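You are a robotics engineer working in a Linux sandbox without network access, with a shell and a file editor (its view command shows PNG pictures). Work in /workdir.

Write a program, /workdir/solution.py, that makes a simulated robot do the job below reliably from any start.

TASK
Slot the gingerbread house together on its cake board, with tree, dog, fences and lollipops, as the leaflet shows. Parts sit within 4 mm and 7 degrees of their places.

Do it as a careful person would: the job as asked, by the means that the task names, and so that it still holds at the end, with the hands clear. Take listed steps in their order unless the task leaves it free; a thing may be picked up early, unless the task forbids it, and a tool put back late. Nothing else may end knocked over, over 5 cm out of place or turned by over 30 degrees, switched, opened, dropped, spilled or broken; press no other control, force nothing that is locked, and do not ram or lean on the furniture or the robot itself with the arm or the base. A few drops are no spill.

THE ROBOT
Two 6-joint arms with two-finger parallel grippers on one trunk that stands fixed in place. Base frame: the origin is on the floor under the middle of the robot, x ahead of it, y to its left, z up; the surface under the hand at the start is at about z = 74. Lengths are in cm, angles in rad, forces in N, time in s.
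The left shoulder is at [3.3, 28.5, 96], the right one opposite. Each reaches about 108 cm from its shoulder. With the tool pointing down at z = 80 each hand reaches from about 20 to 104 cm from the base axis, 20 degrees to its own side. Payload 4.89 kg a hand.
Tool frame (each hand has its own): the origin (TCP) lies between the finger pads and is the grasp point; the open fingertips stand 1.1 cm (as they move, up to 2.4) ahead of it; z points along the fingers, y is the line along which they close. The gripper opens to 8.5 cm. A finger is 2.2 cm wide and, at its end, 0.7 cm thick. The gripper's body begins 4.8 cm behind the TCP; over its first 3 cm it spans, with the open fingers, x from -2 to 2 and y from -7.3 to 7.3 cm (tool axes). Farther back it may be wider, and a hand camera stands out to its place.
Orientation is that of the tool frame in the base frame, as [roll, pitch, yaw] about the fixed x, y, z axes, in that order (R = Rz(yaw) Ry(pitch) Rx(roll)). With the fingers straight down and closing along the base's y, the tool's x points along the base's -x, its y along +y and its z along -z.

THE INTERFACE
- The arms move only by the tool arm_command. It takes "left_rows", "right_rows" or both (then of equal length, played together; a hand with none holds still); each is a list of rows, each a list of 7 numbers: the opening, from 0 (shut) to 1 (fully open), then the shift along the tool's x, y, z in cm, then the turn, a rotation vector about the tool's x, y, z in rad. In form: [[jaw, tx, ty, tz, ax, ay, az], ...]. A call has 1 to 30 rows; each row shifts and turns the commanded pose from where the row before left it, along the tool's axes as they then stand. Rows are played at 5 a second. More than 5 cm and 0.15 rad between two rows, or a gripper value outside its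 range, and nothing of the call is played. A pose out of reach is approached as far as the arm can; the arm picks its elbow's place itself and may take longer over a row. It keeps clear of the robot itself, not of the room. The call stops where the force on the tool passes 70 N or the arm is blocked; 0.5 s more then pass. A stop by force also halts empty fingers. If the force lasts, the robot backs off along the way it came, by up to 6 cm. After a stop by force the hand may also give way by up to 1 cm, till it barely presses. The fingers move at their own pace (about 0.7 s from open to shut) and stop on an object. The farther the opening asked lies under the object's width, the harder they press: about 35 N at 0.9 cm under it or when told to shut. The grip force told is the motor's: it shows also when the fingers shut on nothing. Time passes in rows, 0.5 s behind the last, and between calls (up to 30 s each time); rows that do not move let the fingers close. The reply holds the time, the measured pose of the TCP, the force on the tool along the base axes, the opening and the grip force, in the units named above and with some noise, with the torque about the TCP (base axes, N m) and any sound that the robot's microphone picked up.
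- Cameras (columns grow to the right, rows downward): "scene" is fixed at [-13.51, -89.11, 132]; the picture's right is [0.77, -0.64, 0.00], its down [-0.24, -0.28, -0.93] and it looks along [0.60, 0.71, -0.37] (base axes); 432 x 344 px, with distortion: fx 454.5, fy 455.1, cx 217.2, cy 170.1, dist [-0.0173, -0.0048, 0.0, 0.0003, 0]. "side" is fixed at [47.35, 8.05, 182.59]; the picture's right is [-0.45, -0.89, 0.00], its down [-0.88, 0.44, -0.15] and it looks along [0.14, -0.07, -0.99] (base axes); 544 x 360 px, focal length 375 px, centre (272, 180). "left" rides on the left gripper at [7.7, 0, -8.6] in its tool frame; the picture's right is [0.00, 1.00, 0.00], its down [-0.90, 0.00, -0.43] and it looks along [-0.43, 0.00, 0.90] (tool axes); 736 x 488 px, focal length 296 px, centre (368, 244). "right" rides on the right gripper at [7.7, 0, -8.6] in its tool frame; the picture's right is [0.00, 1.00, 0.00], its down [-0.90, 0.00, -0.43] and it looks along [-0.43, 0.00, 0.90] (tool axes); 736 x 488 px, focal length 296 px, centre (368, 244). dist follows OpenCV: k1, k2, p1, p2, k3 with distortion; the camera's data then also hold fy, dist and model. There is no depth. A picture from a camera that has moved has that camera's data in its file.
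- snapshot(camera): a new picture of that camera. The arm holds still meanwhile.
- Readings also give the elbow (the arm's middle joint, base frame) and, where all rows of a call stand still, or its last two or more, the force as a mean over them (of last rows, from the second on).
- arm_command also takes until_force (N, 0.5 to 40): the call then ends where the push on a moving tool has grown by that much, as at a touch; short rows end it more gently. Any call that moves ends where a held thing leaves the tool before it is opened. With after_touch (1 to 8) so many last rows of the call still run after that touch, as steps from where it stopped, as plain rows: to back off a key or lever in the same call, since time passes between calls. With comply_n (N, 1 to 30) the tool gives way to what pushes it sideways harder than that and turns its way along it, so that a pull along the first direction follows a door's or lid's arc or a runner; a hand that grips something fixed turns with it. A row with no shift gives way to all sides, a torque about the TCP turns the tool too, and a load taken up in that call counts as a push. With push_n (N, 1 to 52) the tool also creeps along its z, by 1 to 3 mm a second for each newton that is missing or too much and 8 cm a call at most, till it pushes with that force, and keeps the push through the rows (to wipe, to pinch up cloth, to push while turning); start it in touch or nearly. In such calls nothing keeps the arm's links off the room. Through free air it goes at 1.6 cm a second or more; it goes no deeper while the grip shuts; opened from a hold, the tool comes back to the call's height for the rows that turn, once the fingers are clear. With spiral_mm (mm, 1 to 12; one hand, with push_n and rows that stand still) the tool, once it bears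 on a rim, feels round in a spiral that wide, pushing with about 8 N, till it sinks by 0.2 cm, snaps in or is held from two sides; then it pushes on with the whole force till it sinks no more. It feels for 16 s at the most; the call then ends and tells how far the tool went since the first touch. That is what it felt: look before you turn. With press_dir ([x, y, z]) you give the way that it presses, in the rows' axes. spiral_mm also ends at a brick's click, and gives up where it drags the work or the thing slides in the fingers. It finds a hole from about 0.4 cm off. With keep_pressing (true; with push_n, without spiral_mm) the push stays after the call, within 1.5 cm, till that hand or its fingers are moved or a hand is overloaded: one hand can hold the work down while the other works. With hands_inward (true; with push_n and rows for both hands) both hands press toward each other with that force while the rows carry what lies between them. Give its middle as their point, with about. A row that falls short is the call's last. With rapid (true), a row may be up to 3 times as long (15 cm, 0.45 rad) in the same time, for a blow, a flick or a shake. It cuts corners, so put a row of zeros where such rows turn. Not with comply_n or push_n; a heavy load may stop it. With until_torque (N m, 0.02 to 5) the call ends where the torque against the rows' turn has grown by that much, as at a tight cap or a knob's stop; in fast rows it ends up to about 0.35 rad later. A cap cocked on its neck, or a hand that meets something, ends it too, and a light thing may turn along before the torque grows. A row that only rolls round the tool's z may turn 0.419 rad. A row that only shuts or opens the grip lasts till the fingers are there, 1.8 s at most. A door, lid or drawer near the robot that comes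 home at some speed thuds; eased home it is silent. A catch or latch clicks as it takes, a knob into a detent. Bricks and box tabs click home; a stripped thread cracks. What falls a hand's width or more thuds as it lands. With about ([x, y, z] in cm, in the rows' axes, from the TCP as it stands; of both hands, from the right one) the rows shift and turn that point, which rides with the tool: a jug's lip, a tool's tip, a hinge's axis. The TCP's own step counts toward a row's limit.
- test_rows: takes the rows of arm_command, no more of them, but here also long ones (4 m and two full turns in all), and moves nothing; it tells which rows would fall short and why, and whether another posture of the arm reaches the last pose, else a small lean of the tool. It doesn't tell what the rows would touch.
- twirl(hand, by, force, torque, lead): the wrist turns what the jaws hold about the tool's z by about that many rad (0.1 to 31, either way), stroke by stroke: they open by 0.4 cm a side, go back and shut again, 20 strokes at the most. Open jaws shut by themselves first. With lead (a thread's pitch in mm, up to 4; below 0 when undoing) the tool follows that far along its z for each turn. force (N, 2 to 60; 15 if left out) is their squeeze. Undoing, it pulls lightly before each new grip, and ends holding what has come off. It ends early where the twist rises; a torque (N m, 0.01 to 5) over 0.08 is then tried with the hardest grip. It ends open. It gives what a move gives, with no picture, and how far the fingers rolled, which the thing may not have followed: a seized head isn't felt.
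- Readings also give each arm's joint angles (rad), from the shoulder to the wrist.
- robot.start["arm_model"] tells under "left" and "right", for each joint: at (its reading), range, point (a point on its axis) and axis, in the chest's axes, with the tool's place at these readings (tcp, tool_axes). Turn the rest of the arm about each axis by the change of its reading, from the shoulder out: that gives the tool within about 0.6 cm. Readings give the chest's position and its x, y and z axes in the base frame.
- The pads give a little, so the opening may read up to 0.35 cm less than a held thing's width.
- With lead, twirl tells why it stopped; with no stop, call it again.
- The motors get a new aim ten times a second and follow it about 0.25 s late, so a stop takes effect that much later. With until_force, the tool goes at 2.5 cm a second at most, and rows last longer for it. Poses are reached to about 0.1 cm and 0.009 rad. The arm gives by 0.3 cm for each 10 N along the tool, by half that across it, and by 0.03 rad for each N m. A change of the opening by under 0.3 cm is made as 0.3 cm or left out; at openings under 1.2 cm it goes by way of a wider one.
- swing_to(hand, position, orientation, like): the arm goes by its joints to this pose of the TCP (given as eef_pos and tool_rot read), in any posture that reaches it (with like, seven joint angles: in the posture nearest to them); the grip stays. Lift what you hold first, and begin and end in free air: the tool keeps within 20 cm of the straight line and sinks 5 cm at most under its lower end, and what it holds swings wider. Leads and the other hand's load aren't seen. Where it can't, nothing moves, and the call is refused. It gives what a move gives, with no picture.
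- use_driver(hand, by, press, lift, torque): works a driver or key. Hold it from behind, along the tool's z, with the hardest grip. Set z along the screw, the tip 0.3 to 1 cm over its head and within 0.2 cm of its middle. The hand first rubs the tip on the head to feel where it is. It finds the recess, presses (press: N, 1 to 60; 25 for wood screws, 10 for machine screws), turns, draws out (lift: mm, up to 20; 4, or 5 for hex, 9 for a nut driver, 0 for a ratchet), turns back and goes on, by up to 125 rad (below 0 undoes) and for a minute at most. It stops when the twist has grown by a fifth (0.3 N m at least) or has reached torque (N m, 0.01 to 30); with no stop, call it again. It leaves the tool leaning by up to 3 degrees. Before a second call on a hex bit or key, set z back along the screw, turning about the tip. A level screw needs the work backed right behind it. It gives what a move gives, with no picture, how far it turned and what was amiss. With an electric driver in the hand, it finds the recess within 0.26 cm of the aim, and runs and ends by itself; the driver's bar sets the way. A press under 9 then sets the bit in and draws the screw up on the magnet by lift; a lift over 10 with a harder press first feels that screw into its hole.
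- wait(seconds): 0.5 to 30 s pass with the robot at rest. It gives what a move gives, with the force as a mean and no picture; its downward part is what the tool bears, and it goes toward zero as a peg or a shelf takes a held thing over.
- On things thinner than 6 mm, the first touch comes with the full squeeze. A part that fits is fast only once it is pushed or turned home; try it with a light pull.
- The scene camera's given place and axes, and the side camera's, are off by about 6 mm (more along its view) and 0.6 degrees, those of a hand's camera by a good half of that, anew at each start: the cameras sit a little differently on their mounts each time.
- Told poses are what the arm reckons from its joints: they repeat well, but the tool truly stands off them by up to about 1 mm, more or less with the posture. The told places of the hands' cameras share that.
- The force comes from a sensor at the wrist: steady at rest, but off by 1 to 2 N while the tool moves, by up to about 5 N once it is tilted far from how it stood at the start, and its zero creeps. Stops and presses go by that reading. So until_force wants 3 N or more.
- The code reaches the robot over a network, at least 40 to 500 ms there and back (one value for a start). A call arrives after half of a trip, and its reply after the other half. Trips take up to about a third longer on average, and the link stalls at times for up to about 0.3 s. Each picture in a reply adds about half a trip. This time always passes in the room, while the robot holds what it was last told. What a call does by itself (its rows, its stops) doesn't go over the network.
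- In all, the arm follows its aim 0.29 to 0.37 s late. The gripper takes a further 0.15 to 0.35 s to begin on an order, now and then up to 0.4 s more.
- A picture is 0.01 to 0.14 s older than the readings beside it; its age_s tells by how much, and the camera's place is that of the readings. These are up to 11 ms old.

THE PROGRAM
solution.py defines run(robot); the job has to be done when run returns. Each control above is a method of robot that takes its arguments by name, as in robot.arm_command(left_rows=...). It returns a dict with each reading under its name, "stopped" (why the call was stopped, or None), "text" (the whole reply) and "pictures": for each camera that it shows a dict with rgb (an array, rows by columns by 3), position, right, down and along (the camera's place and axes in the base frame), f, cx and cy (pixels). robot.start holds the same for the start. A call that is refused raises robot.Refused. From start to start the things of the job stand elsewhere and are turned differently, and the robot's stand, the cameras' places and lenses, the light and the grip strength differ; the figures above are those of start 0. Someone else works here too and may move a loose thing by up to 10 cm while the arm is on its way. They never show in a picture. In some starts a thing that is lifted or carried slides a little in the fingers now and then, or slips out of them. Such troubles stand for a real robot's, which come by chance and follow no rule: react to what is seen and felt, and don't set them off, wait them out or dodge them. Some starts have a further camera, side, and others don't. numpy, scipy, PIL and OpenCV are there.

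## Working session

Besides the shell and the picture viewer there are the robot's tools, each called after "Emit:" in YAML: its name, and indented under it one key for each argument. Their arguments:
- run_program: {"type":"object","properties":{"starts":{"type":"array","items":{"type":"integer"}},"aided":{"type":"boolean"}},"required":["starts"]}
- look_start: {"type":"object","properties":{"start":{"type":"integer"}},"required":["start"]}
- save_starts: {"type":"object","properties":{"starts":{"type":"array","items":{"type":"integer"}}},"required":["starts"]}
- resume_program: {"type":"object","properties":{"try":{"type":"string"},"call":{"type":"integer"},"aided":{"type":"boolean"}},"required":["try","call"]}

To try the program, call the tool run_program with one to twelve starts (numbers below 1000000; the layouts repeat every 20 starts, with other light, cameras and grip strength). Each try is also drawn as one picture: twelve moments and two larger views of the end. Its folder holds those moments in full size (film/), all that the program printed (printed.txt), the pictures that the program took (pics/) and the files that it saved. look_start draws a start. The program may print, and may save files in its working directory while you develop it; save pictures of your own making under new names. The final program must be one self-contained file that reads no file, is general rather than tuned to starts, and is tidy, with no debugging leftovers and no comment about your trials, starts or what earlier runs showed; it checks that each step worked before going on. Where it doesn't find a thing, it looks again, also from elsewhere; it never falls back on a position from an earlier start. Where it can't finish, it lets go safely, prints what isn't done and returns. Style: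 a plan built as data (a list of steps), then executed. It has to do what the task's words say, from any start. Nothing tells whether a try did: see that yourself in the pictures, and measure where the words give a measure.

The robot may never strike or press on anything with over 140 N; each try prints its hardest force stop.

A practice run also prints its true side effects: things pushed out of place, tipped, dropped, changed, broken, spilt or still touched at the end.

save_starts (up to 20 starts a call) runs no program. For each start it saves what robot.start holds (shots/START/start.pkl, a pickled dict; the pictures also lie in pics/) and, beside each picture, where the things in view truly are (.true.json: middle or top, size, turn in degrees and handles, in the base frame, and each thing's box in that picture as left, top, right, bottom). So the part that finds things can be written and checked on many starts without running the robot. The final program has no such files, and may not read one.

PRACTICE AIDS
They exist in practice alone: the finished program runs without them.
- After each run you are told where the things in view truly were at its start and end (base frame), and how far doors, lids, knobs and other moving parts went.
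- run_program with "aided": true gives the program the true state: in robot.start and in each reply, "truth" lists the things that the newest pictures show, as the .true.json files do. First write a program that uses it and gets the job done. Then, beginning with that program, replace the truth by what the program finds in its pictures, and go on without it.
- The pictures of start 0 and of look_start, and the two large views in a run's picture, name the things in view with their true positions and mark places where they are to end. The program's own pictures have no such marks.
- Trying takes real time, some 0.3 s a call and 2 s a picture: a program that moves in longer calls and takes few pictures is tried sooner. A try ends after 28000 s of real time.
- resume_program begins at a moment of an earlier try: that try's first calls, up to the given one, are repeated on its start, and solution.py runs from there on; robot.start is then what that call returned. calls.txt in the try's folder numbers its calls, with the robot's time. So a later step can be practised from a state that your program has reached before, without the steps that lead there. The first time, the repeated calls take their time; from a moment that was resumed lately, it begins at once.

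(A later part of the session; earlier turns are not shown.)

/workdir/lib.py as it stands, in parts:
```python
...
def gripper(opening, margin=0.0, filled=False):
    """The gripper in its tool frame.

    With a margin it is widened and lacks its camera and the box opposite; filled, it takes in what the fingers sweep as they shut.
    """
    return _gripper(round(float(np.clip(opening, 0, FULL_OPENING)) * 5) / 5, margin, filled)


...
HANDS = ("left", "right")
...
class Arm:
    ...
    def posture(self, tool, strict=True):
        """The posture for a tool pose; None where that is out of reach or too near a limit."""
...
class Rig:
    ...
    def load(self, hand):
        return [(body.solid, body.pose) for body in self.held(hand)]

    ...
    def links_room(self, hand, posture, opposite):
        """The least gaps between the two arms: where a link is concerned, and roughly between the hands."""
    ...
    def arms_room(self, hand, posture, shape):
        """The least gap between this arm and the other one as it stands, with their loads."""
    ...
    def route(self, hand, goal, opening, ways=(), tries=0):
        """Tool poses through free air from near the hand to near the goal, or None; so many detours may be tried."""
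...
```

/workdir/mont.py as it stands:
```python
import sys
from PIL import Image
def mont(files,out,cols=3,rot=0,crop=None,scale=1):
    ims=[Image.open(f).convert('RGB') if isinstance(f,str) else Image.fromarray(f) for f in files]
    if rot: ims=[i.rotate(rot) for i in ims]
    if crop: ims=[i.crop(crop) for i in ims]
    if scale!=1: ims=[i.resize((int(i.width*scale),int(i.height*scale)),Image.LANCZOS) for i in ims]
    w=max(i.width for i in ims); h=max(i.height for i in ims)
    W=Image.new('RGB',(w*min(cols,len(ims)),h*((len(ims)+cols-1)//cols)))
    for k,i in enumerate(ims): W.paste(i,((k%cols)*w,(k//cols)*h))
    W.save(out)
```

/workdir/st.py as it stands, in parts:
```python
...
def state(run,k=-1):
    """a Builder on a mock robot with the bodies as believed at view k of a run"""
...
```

Emit:
run_program:
  starts: [22,24,28,30,32,33,35,39]
  aided: true

```text
start 22: the program ran to its end; ended at 2514 s after 914 calls; force stops 0; side effects: none; picture: runs/038_start22/film.png
truly, at the start (base frame, cm): cake board middle [68.8, 13.6, 75.3], turned 177.0 degrees; window gable middle [82.6, 40.6, 81.1], turned -82.0 degrees; door gable middle [77.7, 39.8, 81.1], turned -82.0 degrees; gingerbread wall middle [67.8, 38.4, 78.0], turned -82.0 degrees; gingerbread wall middle [72.7, 39.1, 78.0], turned -82.0 degrees; roof panel middle [53.2, 43.5, 75.3], turned -36.0 degrees; roof panel middle [50.4, -25.4, 75.3], turned 36.0 degrees; peppermint stick middle [69.3, -6.3, 74.7], turned 21.0 degrees; forked tree half middle [74.5, -16.6, 78.7], turned -90.0 degrees; pointed tree half middle [74.5, -24.4, 79.2], turned -90.0 degrees; gingerbread dog middle [70.5, -20.3, 77.8], turned -90.0 degrees; gingerbread fence middle [66.5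, -16.6, 76.7], turned -90.0 degrees; gingerbread fence middle [66.5, -24.4, 76.7], turned -90.0 degrees; red lollipop middle [63.4, -37.0, 74.5], turned 28.0 degrees; yellow lollipop middle [79.2, -33.8, 74.5], turned 73.0 degrees; biscuit rack middle [75.2, 39.5, 75.0], turned -82.0 degrees
truly, at the end (base frame, cm): cake board middle [68.8, 13.6, 75.3], turned 177.0 degrees; window gable middle [62.4, 7.2, 81.8], turned 177.0 degrees; door gable middle [62.8, 15.1, 81.8], turned 177.0 degrees; gingerbread wall middle [68.2, 10.9, 80.1], turned 86.0 degrees; gingerbread wall middle [57.1, 11.4, 80.1], turned 87.0 degrees; roof panel middle [67.0, 10.9, 86.9], turned 177.0 degrees; roof panel middle [58.2, 11.5, 86.9], turned -3.0 degrees; peppermint stick middle [62.6, 11.1, 89.3], turned 177.0 degrees; forked tree half middle [79.0, 7.8, 79.4], turned 177.0 degrees; pointed tree half middle [79.0, 7.8, 81.3], turned -94.0 degrees; gingerbread dog middle [76.6, 15.3, 78.6], turned 176.0 degrees; gingerbread fence middle [74.2, 21.4, 77.5], turned -3.0 degrees; gingerbread fence middle [81.0, 21.1, 77.5], turned -4.0 degrees; red lollipop middle [67.8, 21.4, 78.9], turned -3.0 degrees; yellow lollipop middle [58.8, 21.9, 78.9], turned -3.0 degrees
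peppermint stick: the peppermint stick isn't where it was
red lollipop: no grip had room to take the red lollipop to its seat
The gingerbread house is finished.

start 24: the program ran to its end; ended at 2576 s after 966 calls; force stops 0; side effects: none; picture: runs/038_start24/film.png
truly, at the start (base frame, cm): cake board middle [63.4, 1.9, 75.3], turned 169.0 degrees; window gable middle [82.8, 29.8, 81.1], turned -114.0 degrees; door gable middle [78.2, 31.8, 81.1], turned -114.0 degrees; gingerbread wall middle [69.1, 35.9, 78.0], turned -114.0 degrees; gingerbread wall middle [73.7, 33.8, 78.0], turned -114.0 degrees; roof panel middle [53.2, 27.7, 75.3], turned -24.0 degrees; roof panel middle [54.0, -20.9, 75.3], turned 173.0 degrees; peppermint stick middle [57.5, -36.2, 74.7], turned 175.0 degrees; forked tree half middle [82.0, -23.1, 78.7], turned -82.0 degrees; pointed tree half middle [83.0, -30.9, 79.2], turned -82.0 degrees; gingerbread dog middle [78.5, -27.3, 77.8], turned -82.0 degrees; gingerbread fence middle [74.0, -24.2, 76.7], turned -82.0 degrees; gingerbread fence middle [75.1, -31.9, 76.7], turned -82.0 degrees; red lollipop middle [64.6, -19.3, 74.5], turned 138.0 degrees; yellow lollipop middle [86.2, -8.2, 74.5], turned 40.0 degrees; biscuit rack middle [76.0, 32.8, 75.0], turned -114.0 degrees
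truly, at the end (base frame, cm): cake board middle [63.4, 1.9, 75.3], turned 169.0 degrees; window gable middle [56.3, -3.7, 81.8], turned 169.0 degrees; door gable middle [57.7, 4.1, 81.8], turned 169.0 degrees; gingerbread wall middle [62.6, -0.9, 80.1], turned 79.0 degrees; gingerbread wall middle [51.5, 1.2, 80.1], turned 79.0 degrees; roof panel middle [61.3, -0.5, 86.9], turned 169.0 degrees; roof panel middle [52.7, 1.0, 86.9], turned 169.0 degrees; peppermint stick middle [57.0, 0.2, 89.3], turned -11.0 degrees; forked tree half middle [72.8, -5.1, 79.4], turned -10.0 degrees; pointed tree half middle [72.9, -5.1, 81.3], turned 79.0 degrees; gingerbread dog middle [71.4, 2.7, 78.6], turned 170.0 degrees; gingerbread fence middle [69.8, 9.0, 77.5], turned -11.0 degrees; gingerbread fence middle [76.5, 7.8, 77.5], turned -10.0 degrees; red lollipop middle [63.3, 9.8, 78.9], turned 170.0 degrees; yellow lollipop middle [54.6, 11.4, 78.9], turned -10.0 degrees
red lollipop: no grip had room to take the red lollipop to its seat
red lollipop: no grip had room to take the red lollipop to its seat
yellow lollipop: the yellow lollipop has missed its hole
yellow lollipop: the yellow lollipop has missed its hole
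The gingerbread house is finished.

start 28: the program ran to its end; ended at 2512 s after 888 calls; force stops 0; side effects: none; picture: runs/038_start28/film.png
truly, at the start (base frame, cm): cake board middle [65.5, 0.8, 75.3], turned 18.0 degrees; window gable middle [74.0, 28.1, 81.1], turned -115.0 degrees; door gable middle [69.4, 30.2, 81.1], turned -115.0 degrees; gingerbread wall middle [60.4, 34.4, 78.0], turned -115.0 degrees; gingerbread wall middle [64.9, 32.3, 78.0], turned -115.0 degrees; roof panel middle [46.8, 30.0, 75.3], turned -14.0 degrees; roof panel middle [43.3, -22.8, 75.3], turned 1.0 degrees; peppermint stick middle [73.5, -34.7, 76.3], turned 90.0 degrees; forked tree half middle [66.1, -29.6, 78.7], turned -89.0 degrees; pointed tree half middle [66.2, -37.4, 79.2], turned -89.0 degrees; gingerbread dog middle [62.2, -33.4, 77.8], turned -89.0 degrees; gingerbread fence middle [58.1, -29.7, 76.7], turned -89.0 degrees; gingerbread fence middle [58.3, -37.5, 76.7], turned -89.0 degrees; red lollipop middle [45.7, -34.3, 74.5], turned -67.0 degrees; yellow lollipop middle [78.0, -23.5, 74.5], turned -33.0 degrees; biscuit rack middle [62.2, -33.6, 75.0], turned -89.0 degrees
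truly, at the end (base frame, cm): cake board middle [65.5, 0.8, 75.3], turned 18.0 degrees; window gable middle [69.0, 9.1, 81.8], turned -162.0 degrees; door gable middle [71.5, 1.6, 81.8], turned -162.0 degrees; gingerbread wall middle [64.9, 3.6, 80.1], turned 108.0 degrees; gingerbread wall middle [75.5, 7.1, 80.1], turned 108.0 degrees; roof panel middle [66.0, 4.0, 86.9], turned 18.0 degrees; roof panel middle [74.4, 6.7, 86.9], turned 18.0 degrees; peppermint stick middle [70.3, 5.4, 89.3], turned -162.0 degrees; forked tree half middle [53.8, 2.6, 79.4], turned 18.0 degrees; pointed tree half middle [53.8, 2.6, 81.3], turned 108.0 degrees; gingerbread dog middle [58.8, -3.6, 78.6], turned 19.0 degrees; gingerbread fence middle [63.2, -8.5, 77.5], turned 18.0 degrees; gingerbread fence middle [56.8, -10.6, 77.5], turned 18.0 degrees; red lollipop middle [69.4, -6.1, 78.9], turned -162.0 degrees; yellow lollipop middle [77.8, -3.6, 78.9], turned -162.0 degrees
red lollipop: no grip had room to take the red lollipop to its seat
red lollipop: the red lollipop isn't where it was
red lollipop: no grip had room to take the red lollipop to its seat
The gingerbread house is finished.

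start 30: the program ran to its end; ended at 2765 s after 979 calls; force stops 1, the hardest at 70 N; side effects: none; picture: runs/038_start30/film.png
truly, at the start (base frame, cm): cake board middle [69.3, 3.3, 75.3], turned 91.0 degrees; window gable middle [91.7, 33.4, 81.1], turned -106.0 degrees; door gable middle [86.9, 34.8, 81.1], turned -106.0 degrees; gingerbread wall middle [77.3, 37.6, 78.0], turned -106.0 degrees; gingerbread wall middle [82.1, 36.2, 78.0], turned -106.0 degrees; roof panel middle [63.4, 37.5, 75.3], turned -162.0 degrees; roof panel middle [61.9, -25.1, 75.3], turned -10.0 degrees; peppermint stick middle [97.8, -32.3, 74.7], turned 111.0 degrees; forked tree half middle [83.3, -20.4, 78.7], turned -83.0 degrees; pointed tree half middle [84.3, -28.2, 79.2], turned -83.0 degrees; gingerbread dog middle [79.8, -24.6, 77.8], turned -83.0 degrees; gingerbread fence middle [75.4, -21.4, 76.7], turned -83.0 degrees; gingerbread fence middle [76.4, -29.2, 76.7], turned -83.0 degrees; red lollipop middle [100.3, -17.0, 74.5], turned -164.0 degrees; yellow lollipop middle [87.1, -8.6, 74.5], turned -34.0 degrees; biscuit rack middle [84.5, 35.5, 75.0], turned -106.0 degrees
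truly, at the end (base frame, cm): cake board middle [69.4, 3.2, 75.3], turned 91.0 degrees; window gable middle [62.4, 9.0, 81.8], turned 91.0 degrees; door gable middle [70.4, 9.2, 81.8], turned 91.0 degrees; gingerbread wall middle [66.5, 3.5, 80.1], turned -179.0 degrees; gingerbread wall middle [66.3, 14.7, 80.1], turned -179.0 degrees; roof panel middle [66.3, 13.5, 86.9], turned -89.0 degrees; roof panel middle [66.5, 4.7, 86.9], turned -89.0 degrees; peppermint stick middle [66.4, 9.1, 89.3], turned 91.0 degrees; forked tree half middle [64.4, -7.5, 79.4], turned 91.0 degrees; pointed tree half middle [64.4, -7.4, 81.3], turned 1.0 degrees; gingerbread dog middle [71.7, -4.4, 78.6], turned 91.0 degrees; gingerbread fence middle [77.7, -1.5, 77.5], turned 92.0 degrees; gingerbread fence middle [77.9, -8.4, 77.5], turned -89.0 degrees; red lollipop middle [77.3, 5.0, 78.9], turned 93.0 degrees; yellow lollipop middle [76.8, 13.7, 78.9], turned -91.0 degrees
fence: the right hand didn't get there: stopped in row 1 (right hand): the held thing left the tool; the commanded pose is now the measured one
The gingerbread house is finished.

start 32: the program ran to its end; ended at 2306 s after 896 calls; force stops 0; side effects: none; picture: runs/038_start32/film.png
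truly, at the start (base frame, cm): cake board middle [79.1, -10.5, 75.3], turned 4.0 degrees; window gable middle [93.4, 23.4, 81.1], turned -87.0 degrees; door gable middle [88.4, 23.2, 81.1], turned -87.0 degrees; gingerbread wall middle [78.4, 22.6, 78.0], turned -87.0 degrees; gingerbread wall middle [83.4, 22.9, 78.0], turned -87.0 degrees; roof panel middle [65.2, 18.3, 75.3], turned 23.0 degrees; roof panel middle [61.5, -32.0, 75.3], turned -158.0 degrees; peppermint stick middle [77.2, -46.2, 74.7], turned -98.0 degrees; forked tree half middle [84.4, -31.1, 78.7], turned -88.0 degrees; pointed tree half middle [84.6, -38.9, 79.2], turned -88.0 degrees; gingerbread dog middle [80.5, -35.0, 77.8], turned -88.0 degrees; gingerbread fence middle [76.4, -31.4, 76.7], turned -88.0 degrees; gingerbread fence middle [76.7, -39.2, 76.7], turned -88.0 degrees; red lollipop middle [91.7, -35.2, 74.5], turned 171.0 degrees; yellow lollipop middle [98.2, -35.9, 74.5], turned -36.0 degrees; biscuit rack middle [80.5, -35.2, 75.0], turned -88.0 degrees
truly, at the end (base frame, cm): cake board middle [79.1, -10.5, 75.3], turned 4.0 degrees; window gable middle [84.6, -3.3, 81.8], turned 4.0 degrees; door gable middle [85.2, -11.3, 81.8], turned 4.0 degrees; gingerbread wall middle [79.3, -7.7, 80.1], turned -86.0 degrees; gingerbread wall middle [90.4, -6.9, 80.1], turned -86.0 degrees; roof panel middle [89.3, -6.9, 86.9], turned 4.0 degrees; roof panel middle [80.5, -7.6, 86.9], turned 4.0 degrees; peppermint stick middle [84.9, -7.2, 89.3], turned -176.0 degrees; forked tree half middle [68.2, -6.1, 79.4], turned 4.0 degrees; pointed tree half middle [68.1, -6.0, 81.3], turned 95.0 degrees; gingerbread dog middle [71.6, -13.3, 78.6], turned 4.0 degrees; gingerbread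 fence middle [74.7, -19.0, 77.5], turned 4.0 degrees; gingerbread fence middle [67.9, -19.5, 77.5], turned 4.0 degrees; red lollipop middle [81.3, -18.2, 78.9], turned -176.0 degrees; yellow lollipop middle [90.1, -17.5, 78.9], turned -176.0 degrees
red lollipop: the red lollipop didn't come up
the red lollipop has left the fingers
red lollipop: no grip had room to take the red lollipop to its seat
red lollipop: the red lollipop didn't come up
The gingerbread house is finished.

start 33: the program ran to its end; ended at 2293 s after 860 calls; force stops 0; side effects: none; picture: runs/038_start33/film.png
truly, at the start (base frame, cm): cake board middle [58.5, 13.6, 75.3], turned -5.0 degrees; window gable middle [79.2, 41.6, 81.1], turned -107.0 degrees; door gable middle [74.5, 43.1, 81.1], turned -107.0 degrees; gingerbread wall middle [64.9, 46.0, 78.0], turned -107.0 degrees; gingerbread wall middle [69.7, 44.5, 78.0], turned -107.0 degrees; roof panel middle [49.9, 40.7, 75.3], turned -77.0 degrees; roof panel middle [46.5, -19.0, 75.3], turned 178.0 degrees; peppermint stick middle [60.6, -23.2, 76.2], turned -52.0 degrees; forked tree half middle [70.7, -8.6, 78.7], turned -89.0 degrees; pointed tree half middle [70.9, -16.4, 79.2], turned -89.0 degrees; gingerbread dog middle [66.8, -12.4, 77.8], turned -89.0 degrees; gingerbread fence middle [62.7, -8.7, 76.7], turned -89.0 degrees; gingerbread fence middle [63.0, -16.5, 76.8], turned -89.0 degrees; red lollipop middle [73.2, -29.2, 74.5], turned 64.0 degrees; yellow lollipop middle [54.7, -31.1, 74.5], turned 67.0 degrees; biscuit rack middle [66.8, -12.6, 75.0], turned -89.0 degrees
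truly, at the end (base frame, cm): cake board middle [58.5, 13.6, 75.3], turned -5.0 degrees; window gable middle [65.1, 19.8, 81.8], turned 175.0 degrees; door gable middle [64.4, 11.9, 81.8], turned 175.0 degrees; gingerbread wall middle [59.1, 16.3, 80.1], turned 85.0 degrees; gingerbread wall middle [70.3, 15.3, 80.1], turned 85.0 degrees; roof panel middle [69.1, 15.4, 86.9], turned 175.0 degrees; roof panel middle [60.4, 16.2, 86.9], turned 175.0 degrees; peppermint stick middle [64.7, 15.7, 89.3], turned -5.0 degrees; forked tree half middle [48.5, 19.8, 79.4], turned -5.0 degrees; pointed tree half middle [48.5, 19.8, 81.3], turned -95.0 degrees; gingerbread dog middle [50.6, 12.1, 78.6], turned -5.0 degrees; gingerbread fence middle [52.8, 5.9, 77.5], turned -5.0 degrees; gingerbread fence middle [45.9, 6.5, 77.5], turned -5.0 degrees; red lollipop middle [59.3, 5.7, 78.9], turned 175.0 degrees; yellow lollipop middle [68.1, 4.9, 78.9], turned 175.0 degrees
The gingerbread house is finished.

start 35: the program ran to its end; ended at 2394 s after 884 calls; force stops 0; side effects: none; picture: runs/038_start35/film.png
truly, at the start (base frame, cm): cake board middle [66.5, 3.8, 75.3], turned -88.0 degrees; window gable middle [76.1, 33.6, 81.1], turned -105.0 degrees; door gable middle [71.3, 34.9, 81.1], turned -105.0 degrees; gingerbread wall middle [61.6, 37.4, 78.0], turned -105.0 degrees; gingerbread wall middle [66.4, 36.1, 78.0], turned -105.0 degrees; roof panel middle [50.7, 31.0, 75.3], turned 177.0 degrees; roof panel middle [50.3, -24.7, 75.3], turned 173.0 degrees; peppermint stick middle [66.9, -28.4, 76.6], turned 1.0 degrees; forked tree half middle [78.8, -24.2, 78.7], turned -89.0 degrees; pointed tree half middle [79.0, -32.0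, 79.2], turned -89.0 degrees; gingerbread dog middle [74.9, -28.0, 77.8], turned -89.0 degrees; gingerbread fence middle [70.8, -24.4, 76.7], turned -89.0 degrees; gingerbread fence middle [71.0, -32.2, 76.7], turned -89.0 degrees; red lollipop middle [59.8, -16.9, 74.5], turned -38.0 degrees; yellow lollipop middle [58.9, -32.7, 74.5], turned -156.0 degrees; biscuit rack middle [74.9, -28.2, 75.0], turned -89.0 degrees
truly, at the end (base frame, cm): cake board middle [66.5, 3.7, 75.3], turned -88.0 degrees; window gable middle [73.6, -2.0, 81.8], turned 92.0 degrees; door gable middle [65.6, -2.4, 81.8], turned 92.0 degrees; gingerbread wall middle [69.4, 3.3, 80.1], turned -178.0 degrees; gingerbread wall middle [69.8, -7.9, 80.1], turned -178.0 degrees; roof panel middle [69.7, -6.6, 86.9], turned 92.0 degrees; roof panel middle [69.3, 2.2, 86.9], turned -88.0 degrees; peppermint stick middle [69.6, -2.2, 89.3], turned 92.0 degrees; forked tree half middle [71.3, 14.4, 79.4], turned -88.0 degrees; pointed tree half middle [71.3, 14.3, 81.3], turned 2.0 degrees; gingerbread dog middle [64.0, 11.4, 78.6], turned -88.0 degrees; gingerbread fence middle [58.1, 8.5, 77.5], turned -88.0 degrees; gingerbread fence middle [57.9, 15.2, 77.5], turned 93.0 degrees; red lollipop middle [58.8, 1.8, 78.9], turned 92.0 degrees; yellow lollipop middle [59.1, -6.9, 78.9], turned 92.0 degrees
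red lollipop: the red lollipop isn't where it was
The gingerbread house is finished.

start 39: the program ran to its end; ended at 2385 s after 930 calls; force stops 0; side effects: none; picture: runs/038_start39/film.png
truly, at the start (base frame, cm): cake board middle [70.2, 8.0, 75.3], turned -161.0 degrees; window gable middle [84.6, 33.9, 81.1], turned -122.0 degrees; door gable middle [80.3, 36.5, 81.1], turned -122.0 degrees; gingerbread wall middle [71.8, 41.7, 78.0], turned -122.0 degrees; gingerbread wall middle [76.0, 39.1, 78.0], turned -122.0 degrees; roof panel middle [57.1, 39.4, 75.3], turned -17.0 degrees; roof panel middle [58.3, -30.4, 75.3], turned -3.0 degrees; peppermint stick middle [88.8, -28.1, 74.7], turned 138.0 degrees; forked tree half middle [79.5, -16.6, 78.7], turned -90.0 degrees; pointed tree half middle [79.5, -24.4, 79.2], turned -90.0 degrees; gingerbread dog middle [75.5, -20.3, 77.8], turned -90.0 degrees; gingerbread fence middle [71.5, -16.6, 76.7], turned -90.0 degrees; gingerbread fence middle [71.5, -24.4, 76.7], turned -90.0 degrees; red lollipop middle [89.6, -18.2, 74.5], turned 96.0 degrees; yellow lollipop middle [77.0, -35.0, 74.5], turned -18.0 degrees; biscuit rack middle [75.5, -20.5, 75.0], turned -90.0 degrees
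truly, at the end (base frame, cm): cake board middle [70.2, 8.0, 75.3], turned -161.0 degrees; window gable middle [66.7, -0.4, 81.8], turned -161.0 degrees; door gable middle [64.1, 7.2, 81.8], turned -161.0 degrees; gingerbread wall middle [70.6, 5.3, 80.1], turned 109.0 degrees; gingerbread wall middle [60.1, 1.7, 80.1], turned 109.0 degrees; roof panel middle [69.5, 4.9, 86.9], turned -161.0 degrees; roof panel middle [61.2, 2.0, 86.9], turned 19.0 degrees; peppermint stick middle [65.4, 3.4, 89.3], turned -161.0 degrees; forked tree half middle [81.8, 6.5, 79.4], turned -161.0 degrees; pointed tree half middle [81.8, 6.6, 81.3], turned 109.0 degrees; gingerbread dog middle [76.8, 12.6, 78.6], turned -161.0 degrees; gingerbread fence middle [78.8, 19.6, 77.5], turned 19.0 degrees; gingerbread fence middle [72.3, 17.4, 77.5], turned -161.0 degrees; red lollipop middle [66.2, 14.8, 78.9], turned 19.0 degrees; yellow lollipop middle [58.0, 12.1, 78.9], turned 19.0 degrees
dog: the dog hasn't gone home
The gingerbread house is finished.
```

```bash
cd /workdir; ls runs/038_start30; n=$(grep -n 'carry_out fence' runs/038_start30/trace.txt | head -1 | cut -d: -f1); tail -n +$n runs/038_start30/trace.txt | grep -v ' fit ' | cut -c1-260 | head -120; grep -n ' cmd ' runs/038_*/trace.txt | cut -c1-300
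```

```text
calls.txt
film
film.png
log.pkl
pics
printed.txt
solution.py
trace.txt
[563] carry_out fence t=1529 cpu=146
[563]  locate fence
[568]   has_moved garden rack
[568]    -> False
[568]   -> [ 75.41 -21.33  76.73] vs truth [0.01 0.07 0.03] tilt 0
[568]  chain  r/1:w0.7:0.2+0.9 r/0:w0.7:0.1+0.4 cpu 0.7
[572]  has_moved fence
[572]   -> False
[572]  sighted
[572]   -> [ 0.03 -0.01 0. ][ 0. -0.  0.1]
[572]  grasp fence right
[577]   seq 0.62>0.68/2.2 0.62>0.68/4.1
[577]   pinch True tries 2 err before [ 0.03 0.04 -0.02][-0.2 0. -0.1] moved [-0.  0.01 -0. ][-0. -0. 0.] dF [ 0.4 -0.1  0. ]
[577]   -> width 0.68 grip 4.1 [-0.5 -0.6 -0.3]
[578]  chain  r:w0.7:0.0+0.0 r/0:w0.7:0.1+0.4 cpu 0.2
[578]  set_in fence
[588]   has_moved cake board
[588]    -> False
[588]   gauge fence
[588]    -> vs truth [-0.   -0.07  0.01] tilt 1
[588]   line_up
[588]    -> vs truth [-0.   -0.07  0.01] tilt 1
[588]   lower fence
     0.05 -0.00  1.57 rot [-0.   -0.    0.12] F [-0.2 -0.4  0.2] g 3.9
     0.03  0.03  1.56 rot [-0.   -0.    0.12] F [-0.  -0.1 -0.1] g 3.1
    -0.02 -0.03  1.53 rot [-0.   -0.    0.12] F [-0.  -0.1 -0.1] g 3.9
    -0.01 -0.01  1.54 rot [-0.   -0.    0.12] F [ 0.6 -0.   0.5] g 3.6
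    -0.01 -0.02  1.24 rot [-0.   -0.    0.12] F [0.2 0.5 0.6] g 4.0
    -0.08 -0.01  0.98 rot [-0.    0.11  0.12] F [-2.5  0.5  2.3] g 3.3
    -0.07  0.00  0.97 rot [-0.   -0.    0.12] F [0.1 0.1 0.1] g 3.8
    -0.12 -0.01  0.61 rot [-0.    0.11  0.12] F [-1.1 -0.3 -0.4] g 4.1
    -0.11 -0.01  0.61 rot [-0.   -0.    0.12] F [-0.2  0.1  0.1] g 3.9
    -0.10  0.02  0.33 rot [-0.   -0.    0.12] F [-0.5  0.2  0.2] g 3.9
    -0.09  0.00  0.12 rot [-0.   -0.    0.12] F [ 0.2 -0.1  2.4] g 3.5
[607]   gauge fence
[607]    -> vs truth [-0.03 -0.07  0.01] tilt 3
[609]   -> True
[614]  is_seated fence
[614]   -> True vs truth [-0.02  0.08 -0.04] tilt 0
[614] carry_out fence t=1664 cpu=157
[614]  locate fence
[619]   has_moved garden rack
[619]    -> False
[619]   -> [ 76.43 -29.13  76.73] vs truth [0.03 0.07 0.03] tilt 0
[619]  chain  r/0:w0.7:0.1+0.9 r/0:w0.7:0.1+0.4 cpu 0.4
[622]  has_moved fence
[622]   -> False
[622]  sighted
[622]   -> [ 0.01 -0.03 -0. ][-0. -0.  0.3]
[622]  grasp fence right
[625]   seq 0.62>0.68/3.5
[625]   pinch True tries 1 err before [ 0.  -0.01 0.02][-0.1 0.2 -0.2] moved [0. 0. 0.][-0. -0.1 0.1] dF [ 0.   0.5 -0.2]
[625]   -> width 0.68 grip 3.5 [-1.4  0.1  0.5]
[626]  chain  r:w0.7:0.0+0.0 r/0:w0.7:0.1+0.4 cpu 0.2
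[626]  set_in fence
[627]   cmd right {} pos [ 76.34 -29.14  82.1 ] F [-1.3 -0.4 -0.2] w 0.68 | stopped in row 1 (right hand): the held thing left the tool; | 
[627]   TROUBLE the right hand didn't get there: stopped in row 1 (right hand): the held thing left the tool; the commanded pose is now the measured one
[627]  recover
[628]  chain  r:w0.7:0.0+0.0 r/0:w0.7:0.2+0.4 cpu 0.1
[628]  set_in fence
[636]   cmd left {} pos [ 75.11  17.81 103.68] F [0.1 0.1 1.6] w 8.53 | stopped in row 10 (right hand): the force on the tool passed | 
[640]   has_moved cake board
[640]    -> False
[640]   gauge fence
[640]    -> vs truth [-0.04  0.06  0.  ] tilt 2
[640]   line_up
[640]    -> vs truth [-0.03  0.03 -0.04] tilt 2
[640]   -> False
[640]  chain  r:w0.7:0.0+0.0 r/1:w0.7:0.2+0.0 cpu 0.1
[640]  set_in fence
[650]   has_moved cake board
[650]    -> False
[650]   gauge fence
[650]    -> vs truth [-0.05  0.    0.04] tilt 1
[650]   line_up
[650]    -> vs truth [-0.06  0.01  0.04] tilt 1
[650]   lower fence
    -0.06  0.04  1.58 rot [0.16 0.13 0.11] F [0.5 0.1 0.6] g 3.6
    -0.06  0.05  1.56 rot [0.16 0.13 0.11] F [ 0.5 -0.1  0. ] g 3.0
     0.05  0.03  1.52 rot [0.16 0.13 0.11] F [ 0.3 -0.2 -0.5] g 3.0
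     0.06  0.01  1.52 rot [0.16 0.13 0.11] F [0.1 0.1 0.4] g 2.9
     0.05  0.02  1.22 rot [0.16 0.13 0.11] F [-0.2  0.3  0.4] g 2.9
     0.05  0.02  0.96 rot [0.16 0.13 0.11] F [-0.3  0.5  0.1] g 3.3
     0.06  0.03  0.62 rot [0.16 0.13 0.11] F [ 0.4 -0.   0.2] g 3.2
     0.04  0.04  0.31 rot [0.16 0.13 0.11] F [-0.2 -0.2  0.4] g 3.3
     0.03  0.04  0.09 rot [0.16 0.13 0.11] F [-0.6 -0.1  1.5] g 3.5
     0.02  0.02 -0.13 rot [0.16 0.13 0.11] F [ 0.7 -0.5  4. ] g 3.1
[668]   gauge fence
[668]    -> vs truth [-0.03 -0.04 -0.06] tilt 0
[670]   -> True
[675]  is_seated fence
[675]   -> True vs truth [ 0.06  0.08 -0.03] tilt 0
[675] carry_out red lollipop t=1843 cpu=168
[675]  locate red lollipop
[679]   -> [100.39 -16.88  74.5 ] vs truth [ 0.09  0.12 -0.  ] tilt 90
[679]  chain STOPOVER r/25:w3.0:2.4+1.9 r/25:w3.0:1.5+1.9 r/25:w3.0:0.5+1.9 r/65:w3.0:3.1+0.4 cpu 23.5
[682]  has_moved red lollipop
[682]   -> False
[682]  sighted
[682]   -> [ 0.05 -0.  -0.11][-0.  0.1 0. ]
[682]  grasp red lollipop right
[693]   seq 2.89>2.96/1.3 2.89>2.96/0.8 2.89>2.92/1.4 2.89>2.96/1.4 2.89>2.92/2.5
[693]   pinch True tries 5 err before [0.03 0.06 0.03][-0.3 0.1 -0.2] moved [ 0.01 -0.09 -0.03][0.2 0.1 0.5] dF [ 0.  -0.5  0.4]
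[693]   -> width 2.92 grip 2.5 [-2.3 -1.9  1.9]
[694]  chain STOPOVER r:w3.0:0.0+0.0 r/25:w3.0:1.5+1.9 r/25:w3.0:0.5+1.9 r/65:w3.0:3.1+0.4 cpu 10.7
[694]  lay_down red lollipop
[701]   gauge red lollipop
[701]    -> vs truth [-0.04 -0.01  0.03] tilt 90
[704]   -> True
[704]  locate red lollipop
[708]   -> [ 84.02 -44.91  74.45] vs truth [ 0.02 -0.01 -0.05] tilt 90
[708]  chain STOPOVER r/18:w3.0:1.9+1.9 r/25:w3.0:1.7+1.9 r/25:w3.0:0.5+1.9 r/65:w3.0:3.1+0.4 cpu 11.6
[710]  has_moved red lollipop
[710]   -> False
[710]  sighted
[710]   -> [-0.02 -0.  0.06][-0.1 0.5 -0. ]
[710]  grasp red lollipop right
[714]   seq 2.89>2.96/2.2
[714]   pinch True tries 1 err before [-0.08 -0.03 0.04][-0.1 -0.1 0.2] moved [-0.01 -0.  0.01][ 0.1 0.4 -0.2] dF [ 0.2 -0.6 -0.3]
[714]   -> width 2.96 grip 2.2 [-1.1  0.  -0.4]
runs/038_start30/trace.txt:768:[627]   cmd right {} pos [ 76.34 -29.14  82.1 ] F [-1.3 -0.4 -0.2] w 0.68 | stopped in row 1 (right hand): the held thing left the tool; | 
runs/038_start30/trace.txt:773:[636]   cmd left {} pos [ 75.11  17.81 103.68] F [0.1 0.1 1.6] w 8.53 | stopped in row 10 (right hand): the force on the tool passed | 
```

```bash
cd /workdir; sed -n 624,642p runs/038_start30/calls.txt | cut -c1-300; sed -n 766,780p runs/038_start30/trace.txt | cut -c1-400; cat st.py; sed -n 1,95p src/d_motion.py; cat runs/038_start30/printed.txt
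```

```text
624 1697.5 s arm_command
625 1699.8 s arm_command
626 1702.1 s arm_command
627 1703.5 s arm_command
628 1705.2 s arm_command
629 1706.6 s arm_command
630 1709.7 s arm_command
631 1712.0 s arm_command
632 1719.9 s arm_command
633 1724.3 s arm_command
634 1724.5 s snapshot
635 1732.6 s arm_command
636 1735.3 s arm_command
637 1742.4 s arm_command
638 1743.7 s arm_command
639 1744.0 s snapshot
640 1744.4 s snapshot
641 1747.3 s arm_command
642 1748.9 s arm_command
[626]  chain  r:w0.7:0.0+0.0 r/0:w0.7:0.1+0.4 cpu 0.2
[626]  set_in fence
[627]   cmd right {} pos [ 76.34 -29.14  82.1 ] F [-1.3 -0.4 -0.2] w 0.68 | stopped in row 1 (right hand): the held thing left the tool; | 
[627]   TROUBLE the right hand didn't get there: stopped in row 1 (right hand): the held thing left the tool; the commanded pose is now the measured one
[627]  recover
[628]  chain  r:w0.7:0.0+0.0 r/0:w0.7:0.2+0.4 cpu 0.1
[628]  set_in fence
[636]   cmd left {} pos [ 75.11  17.81 103.68] F [0.1 0.1 1.6] w 8.53 | stopped in row 10 (right hand): the force on the tool passed | 
[640]   has_moved cake board
[640]    fit [133, 134, 135] cake board 284/310=0.92 [-0.01 -0.01 -0.01][-0. -0. 0.]
[640]    -> False
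[640]   gauge fence
[640]    fit [133, 134, 135] fence 48/99=0.48 [-0.  -0.01 -0.95][-0. -0.4 0.1]
[640]    fit [133, 134, 135] fence 48/84=0.57 [-0.02 0.  -0.32][0.2 1.9 0.2]
[640]    fit [133, 134, 135] fence 30/100=0.30 [ 0.24 -0.  -0.36][0. 2.1 0. ]
from dv import *
from mock0 import Mock
import lib
def state(run,k=-1):
    """a Builder on a mock robot with the bodies as believed at view k of a run"""
    d=glob.glob(f'/workdir/runs/{run}')[0]; L=pickle.load(open(d+'/log.pkl','rb')); l=L[k]
    robot=Mock(int(d.split('start')[1])); b=Builder(robot,PLAN); sc=b.scene
    allb=[sc.board,sc.leaflet]+sc.racks+sc.parts
    sc.table=cv2.convexHull(np.float32([(38,-56),(38,56),(125,56),(125,-56)]))
    for i,n,p,hd,known in l['bodies']:
        x=allb[i]; x.pose=p; x.name=n; x.hand=hd
        if known: b.rig.bodies.append(x)
    for p in sc.parts:
        if p.pose is None: continue
        if p.hand: p.grip=Grip(inverse(p.pose),p.kind.grips[0].pinch,0,True); p.packed=False; continue
        if p.rack and not is_near(p.pose,p.rack.pose@p.slot,1,4): p.packed=False
        for st in PLAN:
            if st.part==p.name and np.linalg.norm((sc.board.pose@st.seat-p.pose)[:3,3])<.7: p.step=st
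    return b
def desc(s): return f"{s.hand[0]}{'' if s.place is None else '/%d'%np.degrees(np.arccos(-s.tool[2,2].clip(-1,1)))}:{s.cost:.1f}+{s.crowding or 0:.1f}"


# ----------------------------------------------------------------- motion

HANDS = ("left", "right")
DOWN = pose(np.diag([-1.0, 1.0, -1.0]))
DETOURS = 400
ROOM = 2.2
ARM_MARGIN = 2.0


class Trouble(Exception):
    """A step didn't work out."""


def other(hand):
    return HANDS[hand == "left"]


def from_reading(position, angles):
    roll, pitch, yaw = angles
    return shift(position) @ turn(yaw * Z) @ turn(pitch * Y) @ turn(roll * X)


class Arm:
    """The kinematics of one arm, elbow up.

    A posture is: pan, the upper arm's lean, the elbow's bend, the lean of the
    wrist's link, the tool's angle to the shoulder's axis, and the tool's roll.
    """

    def __init__(self, model, chest):
        base, shoulder, _, elbow, wrist, knuckle, flange = np.array(model["point"]) + chest
        tool_z = np.array(model["axis"][6]) * np.sign(np.array(model["axis"][6]) @ (model["tcp"] + chest - flange))
        side = unit(np.array(model["axis"][1]))
        self.base = base
        self.upper_offset, self.fore_offset, self.wrist_offset = (np.array([shoulder, elbow, knuckle]) - base) @ side
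        self.upper = np.linalg.norm(np.cross(elbow - shoulder, side))
        self.fore = np.linalg.norm(np.cross(wrist - elbow, side))
        self.link = np.linalg.norm(np.cross(flange - knuckle, tool_z))
        self.hand = (model["tcp"] + chest - knuckle) @ tool_z
        self.ranges = np.array(model["range"])

    def posture(self, tool, strict=True):
        """The posture for a tool pose; None where that is out of reach or too near a limit."""
        tool_z = tool[:3, 2]
        centre = tool[:3, 3] - self.hand * tool_z - self.base
        pan = np.arctan2(centre[1], centre[0]) - np.arcsin(np.clip(self.wrist_offset / np.hypot(*centre[:2]), -1, 1))
        out, side = np.array([np.cos(pan), np.sin(pan), 0]), np.array([-np.sin(pan), np.cos(pan), 0])
        link_axis = unit(np.cross(tool_z, side))
        radial, height = (centre - self.link * link_axis) @ out, centre[2] - self.link * link_axis[2]
        cosine = (radial ** 2 + height ** 2 - self.upper ** 2 - self.fore ** 2) / (2 * self.upper * self.fore)
        bend = np.arccos(np.clip(cosine, -1, 1))
        lean = np.arctan2(radial, height) - np.arctan2(self.fore * np.sin(bend), self.upper + self.fore * np.cos(bend))
        roll = np.arctan2(np.cross(link_axis, -tool[:3, 0]) @ tool_z, -link_axis @ tool[:3, 0])
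        result = np.array([pan, lean, bend, np.arctan2(link_axis @ out, link_axis[2]), np.arccos(tool_z @ side), roll])
        return result if not strict or self.allows(result) else None

    def allows(self, posture):
        _, lean, bend, link_lean, tool_angle, roll = posture
        wrist = lean + bend + np.pi / 2 - link_lean
        return (0.3 < bend < self.ranges[3][1] - 0.25 and -0.6 < lean < self.ranges[1][1] - 0.2
                and 0.1 < wrist < 3.4 and np.sin(tool_angle) > 0.4 and abs(roll) < self.ranges[6][1] - 0.1)

    def strain(self, *tools):
        """How awkward the worst of these tool poses is for the arm; infinite if one is out of reach."""
        postures = [self.posture(tool) for tool in tools]
        if any(posture is None for posture in postures):
            return np.inf
        return max(3 * max(0.6 - bend, 0) + 3 * max(0.75 - np.sin(tool_angle), 0) + 0.1 * abs(roll)
                   + max(abs(roll) - 2.4, 0) for _, _, bend, _, tool_angle, roll in postures)

    def detours(self, first, last, passable, tries):
        """Grows random branches from both ends of a move and yields ways that join them."""
        random, trees = np.random.default_rng(0), ([[first]], [[last]])
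        for side in itertools.islice(itertools.cycle((0, 1)), tries):
            branch = trees[side][random.integers(len(trees[side]))]
            posture = branch[-1] + random.normal(size=6) * (0.12, 0.15, 0.2, 0.15, 0.15, 0.3)
            if self.allows(posture) and passable(branch[-1], posture):
                trees[side].append(branch + [posture])
                for far in (trees[1 - side][0], trees[1 - side][-1]):
                    if passable(posture, far[-1]):
                        yield (branch + [posture] + far[::-1])[::1 - 2 * side]

    def _chain(self, posture):
        pan, lean, bend, link_lean, tool_angle, _ = posture
        out, side = np.array([np.cos(pan), np.sin(pan), 0]), np.array([-np.sin(pan), np.cos(pan), 0])
        upper, fore, link_axis = (np.sin(a) * out + np.cos(a) * Z for a in (lean, lean + bend, link_lean))
        elbow = self.base + self.upper * upper
        tool_z = np.cos(tool_angle) * side + np.sin(tool_angle) * np.cross(side, link_axis)
        return side, elbow, elbow + self.fore * fore, link_axis, tool_z

    def tool(self, posture):
        side, _, wrist, link_axis, tool_z = self._chain(posture)
        position = wrist + self.wrist_offset * side + self.link * link_axis + self.hand * tool_z
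fence: the right hand didn't get there: stopped in row 1 (right hand): the held thing left the tool; the commanded pose is now the measured one
The gingerbread house is finished.
```

```bash
cd /workdir; cat > t35.py <<'E'
from st import *
np.set_printoptions(precision=2,suppress=True,linewidth=200)
L=pickle.load(open('runs/038_start30/log.pkl','rb'))
for k in (132,133,134,135):
    l=L[k]; print(k,l['hand'],l['call'],{h:(l['tools'][h][:3,3],l['tools'][h][:3,2],l['tools'][h][:3,0]) for h in HANDS},l['openings'])
b=state('038_start30',133); rig=b.rig
l=L[133]
import types
rig.tool=lambda h:l['tools'][h]; rig.aim=dict(l['tools']); rig.opening=lambda h:l['openings'][h]
print([(x.name,x.hand) for x in rig.bodies if x.hand])
for h in HANDS: print(h,rig.arms[h].posture(l['tools'][h],False))
path=rig.route('left',L[134]['tools']['left'],8.5)
for p in path:
    q=rig.arms['left'].posture(p,False); print(p[:3,3],p[:3,2],p[:3,0],np.round(rig.links_room('left',q,rig.arms['right'].posture(l['tools']['right'],False)),1),round(rig.arms_room('left',q,gripper(8.5,filled=True)),1))
E
python3 t35.py; cat mock0.py | head -30
```

```text
132 right 622 {'left': (array([78.54,  8.84, 97.65]), array([-0.03, -0.39, -0.92]), array([ 0.08,  0.92, -0.39])), 'right': (array([ 76.31, -29.09,  83.35]), array([ 0.01,  0.  , -1.  ]), array([-0.13,  0.99,  0.  ]))} {'left': 8.53, 'right': 1.88}
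133 left 634 {'left': (array([62.48, -1.62, 92.9 ]), array([ 0.62, -0.28, -0.73]), array([-0.67,  0.29, -0.68])), 'right': (array([77.83, -8.32, 81.94]), array([ 0., -0., -1.]), array([-0.03,  1.  , -0.  ]))} {'right': 0.8800000000000001, 'left': 8.53}
134 left 639 {'left': (array([81.51,  9.66, 90.96]), array([-0.17, -0.82, -0.55]), array([-0.1 , -0.54,  0.83])), 'right': (array([77.86, -8.21, 81.98]), array([ 0., -0., -1.]), array([-0.03,  1.  , -0.  ]))} {'right': 0.8800000000000001, 'left': 8.53}
135 right 640 {'left': (array([81.48,  9.59, 91.01]), array([-0.17, -0.82, -0.55]), array([-0.1 , -0.54,  0.83])), 'right': (array([77.86, -8.2 , 81.97]), array([ 0., -0., -1.]), array([-0.03,  1.  , -0.  ]))} {'left': 8.53, 'right': 0.8800000000000001}
import pickle,glob,json,copy,sys
from lib import *
def truth_of(s):
    T={}
    for f in sorted(glob.glob(f'/workdir/shots/{s}/pics/*.true.json')):
        j=json.load(open(f))
        for t in (j if isinstance(j,list) else j['things']): T.setdefault((t['name'],tuple(t['centre'])),t)
    return list(T.values())
def rpy(R): return [np.arctan2(R[2,1],R[2,2]),-np.arcsin(np.clip(R[2,0],-1,1)),np.arctan2(R[1,0],R[0,0])]
class Mock:
    class Refused(Exception): pass
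    def __init__(s,n):
        s.start=pickle.load(open(f'/workdir/shots/{n}/start.pkl','rb')); s.start['truth']=truth_of(n)
        s.r={k:v for k,v in s.start.items() if k not in('pictures','arm_model')}
        s.T={h:from_reading(s.r[h+'_eef_pos'],s.r[h+'_tool_rot']) for h in HANDS}
        s.M={h:inverse(s.T[h])@Rig._camera(s.start['pictures'][h]) for h in HANDS}; s.calls=0; s.pics=0
    def reading(s,stopped=None):
        for h in HANDS: s.r[h+'_eef_pos']=list(s.T[h][:3,3]); s.r[h+'_tool_rot']=rpy(s.T[h])
        s.r['stopped']=stopped; return dict(s.r)
    def arm_command(s,left_rows=(),right_rows=(),**o):
        s.calls+=1
        for h,rows in(('left',left_rows),('right',right_rows)):
            assert len(rows)<=30
            for w in rows:
                assert 0<=w[0]<=1 and np.linalg.norm(w[1:4])<=5 and np.linalg.norm(w[4:])<=.15
                s.T[h]=s.T[h]@from_step(np.array(w[1:])); s.r[h+'_grip_width']=w[0]*8.5; s.r['time']+=.2
        return s.reading()
    def snapshot(s,camera):
        s.pics+=1; p=dict(s.start['pictures'][camera]); C=s.T[camera]@s.M[camera]
        p.update(position=C[:3,3],right=C[:3,0],down=C[:3,1],along=C[:3,2]); return {'pictures':{camera:p}}Traceback (most recent call last):
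  File "/workdir/t35.py", line 6, in <module>
    b=state('038_start30',133); rig=b.rig
  File "/workdir/st.py", line 7, in state
    robot=Mock(int(d.split('start')[1])); b=Builder(robot,PLAN); sc=b.scene
  File "/workdir/mock0.py", line 13, in __init__
    s.start=pickle.load(open(f'/workdir/shots/{n}/start.pkl','rb')); s.start['truth']=truth_of(n)
                        ~~~~^^^^^^^^^^^^^^^^^^^^^^^^^^^^^^^^^^^^^^
FileNotFoundError: [Errno 2] No such file or directory: '/workdir/shots/30/start.pkl'
```

```bash
cd /workdir; sed -i "s/Mock(int(d.split('start')\[1\]))/Mock(int(d.split('start')[1])%20)/" st.py; grep -n "shots" dv.py; python3 t35.py | tail -n +5; ls runs/038_start30/pics | sed -n 130,140p
```

```text
[('fence', 'right')]
left [-0.48  0.51  1.91  0.82  1.53 -0.06]
right [0.27 0.88 1.13 1.57 1.58 1.81]
[62.48 -1.62 92.9 ] [ 0.62 -0.28 -0.73] [-0.67  0.29 -0.68] [6.2 8.2] 6.2
[62.52 -1.64 94.92] [ 0.62 -0.28 -0.73] [-0.67  0.29 -0.68] [5.9 8.5] 5.9
[62.48 -1.62 96.96] [ 0.62 -0.28 -0.73] [-0.67  0.29 -0.68] [4.9 9.1] 4.9
[63.13  1.24 97.51] [ 0.61 -0.24 -0.76] [-0.7   0.29 -0.65] [6.1 9.2] 6.1
[63.57  4.11 98.04] [ 0.59 -0.21 -0.78] [-0.73  0.29 -0.62] [ 7.8 10.1] 7.8
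[63.78  6.97 98.55] [ 0.57 -0.17 -0.81] [-0.76  0.28 -0.59] [ 9.8 10.9] 9.8
[63.79  9.8  99.03] [ 0.54 -0.14 -0.83] [-0.78  0.28 -0.56] [12.1 11.9] 11.9
[63.59 12.6  99.5 ] [ 0.51 -0.11 -0.85] [-0.81  0.27 -0.52] [14.4 13.4] 13.4
[63.19 15.34 99.95] [ 0.48 -0.08 -0.87] [-0.83  0.26 -0.49] [16.9 15.3] 15.3
[ 62.59  18.01 100.38] [ 0.45 -0.06 -0.89] [-0.86  0.24 -0.45] [19.4 17.4] 17.4
[ 61.81  20.6  100.78] [ 0.42 -0.04 -0.91] [-0.88  0.23 -0.42] [21.9 19.7] 19.7
[ 60.84  23.08 101.17] [ 0.38 -0.02 -0.92] [-0.9   0.21 -0.38] [24.3 22.1] 22.1
[ 59.71  25.45 101.54] [ 0.35 -0.   -0.94] [-0.92  0.2  -0.34] [26.7 24.6] 24.6
[ 58.42  27.69 101.89] [ 0.31  0.01 -0.95] [-0.94  0.18 -0.3 ] [29.1 27.1] 27.1
[ 56.98  29.8  102.22] [ 0.27  0.02 -0.96] [-0.95  0.16 -0.27] [31.4 29.5] 29.5
[ 55.41  31.76 102.53] [ 0.23  0.03 -0.97] [-0.96  0.14 -0.23] [33.6 32. ] 32.0
[ 53.73  33.56 102.82] [ 0.19  0.03 -0.98] [-0.98  0.11 -0.19] [35.7 34.4] 34.4
[ 51.93  35.2  103.09] [ 0.15  0.03 -0.99] [-0.98  0.09 -0.15] [35.8 36.7] 35.8
[ 50.05  36.67 103.34] [ 0.11  0.03 -0.99] [-0.99  0.07 -0.11] [35.7 39. ] 35.7
[ 48.09  37.96 103.58] [ 0.08  0.02 -1.  ] [-1.    0.05 -0.07] [35.6 41.2] 35.6
[ 46.07  39.07 103.8 ] [ 0.04  0.01 -1.  ] [-1.    0.02 -0.04] [35.4 43.3] 35.4
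[ 44.  40. 104.] [ 0.  0. -1.] [-1.  0. -0.] [35.2 45.3] 35.2
[ 46.08  38.96 104.42] [-0.   -0.05 -1.  ] [-1.   -0.06  0.  ] [35.3 43.2] 35.3
[ 48.18  37.86 104.77] [-0.  -0.1 -1. ] [-0.99 -0.12  0.01] [35.3 41.2] 35.3
[ 50.27  36.72 105.05] [-0.01 -0.14 -0.99] [-0.98 -0.17  0.03] [35.4 39.2] 35.4
[ 52.36  35.54 105.25] [-0.01 -0.19 -0.98] [-0.97 -0.23  0.06] [35.4 37.1] 35.4
[ 54.44  34.3  105.37] [-0.02 -0.24 -0.97] [-0.96 -0.28  0.09] [35.4 35.1] 35.1
[ 56.5   33.02 105.42] [-0.02 -0.28 -0.96] [-0.93 -0.33  0.12] [35.1 33.1] 33.1
[ 58.54  31.69 105.4 ] [-0.03 -0.33 -0.94] [-0.91 -0.38  0.16] [33.3 31. ] 31.0
[ 60.55  30.32 105.29] [-0.04 -0.37 -0.93] [-0.88 -0.43  0.21] [31.6 29. ] 29.0
[ 62.52  28.91 105.11] [-0.05 -0.41 -0.91] [-0.85 -0.47  0.26] [29.8 27.1] 27.1
[ 64.46  27.45 104.85] [-0.06 -0.45 -0.89] [-0.81 -0.5   0.31] [28.  25.1] 25.1
[ 66.35  25.96 104.5 ] [-0.07 -0.49 -0.87] [-0.77 -0.53  0.36] [26.1 23.1] 23.1
[ 68.18  24.44 104.09] [-0.08 -0.53 -0.84] [-0.72 -0.56  0.42] [24.3 21.2] 21.2
[ 69.96  22.88 103.59] [-0.09 -0.57 -0.82] [-0.67 -0.58  0.48] [22.6 19.4] 19.4
[ 71.68  21.29 103.01] [-0.1  -0.61 -0.79] [-0.61 -0.59  0.53] [20.9 17.5] 17.5
[ 73.33  19.68 102.36] [-0.11 -0.64 -0.76] [-0.55 -0.6   0.59] [19.4 15.7] 15.7
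[ 74.9   18.04 101.64] [-0.12 -0.68 -0.73] [-0.48 -0.6   0.64] [17.9 13.9] 13.9
[ 76.4   16.39 100.84] [-0.13 -0.71 -0.69] [-0.41 -0.6   0.69] [16.5 12.3] 12.3
[77.81 14.72 99.97] [-0.14 -0.74 -0.66] [-0.34 -0.59  0.73] [15.1 10.7] 10.7
[79.13 13.04 99.04] [-0.15 -0.77 -0.63] [-0.26 -0.58  0.77] [13.9  9.2] 9.2
[80.37 11.35 98.03] [-0.16 -0.79 -0.59] [-0.18 -0.56  0.81] [12.7  7.7] 7.7
[81.51  9.66 96.96] [-0.17 -0.82 -0.55] [-0.1  -0.54  0.83] [11.5  5.7] 5.7
[81.57  9.67 94.95] [-0.17 -0.82 -0.55] [-0.1  -0.54  0.83] [11.6  5. ] 5.0
[81.57  9.67 92.95] [-0.17 -0.82 -0.55] [-0.1  -0.54  0.83] [11.9  4.6] 4.6
[81.51  9.66 90.96] [-0.17 -0.82 -0.55] [-0.1  -0.54  0.83] [12.4  4.5] 4.5
252_left.png
254_left.json
254_left.png
257_left.json
257_left.png
261_left.json
261_left.png
273_right.json
273_right.png
275_right.json
275_right.png
```

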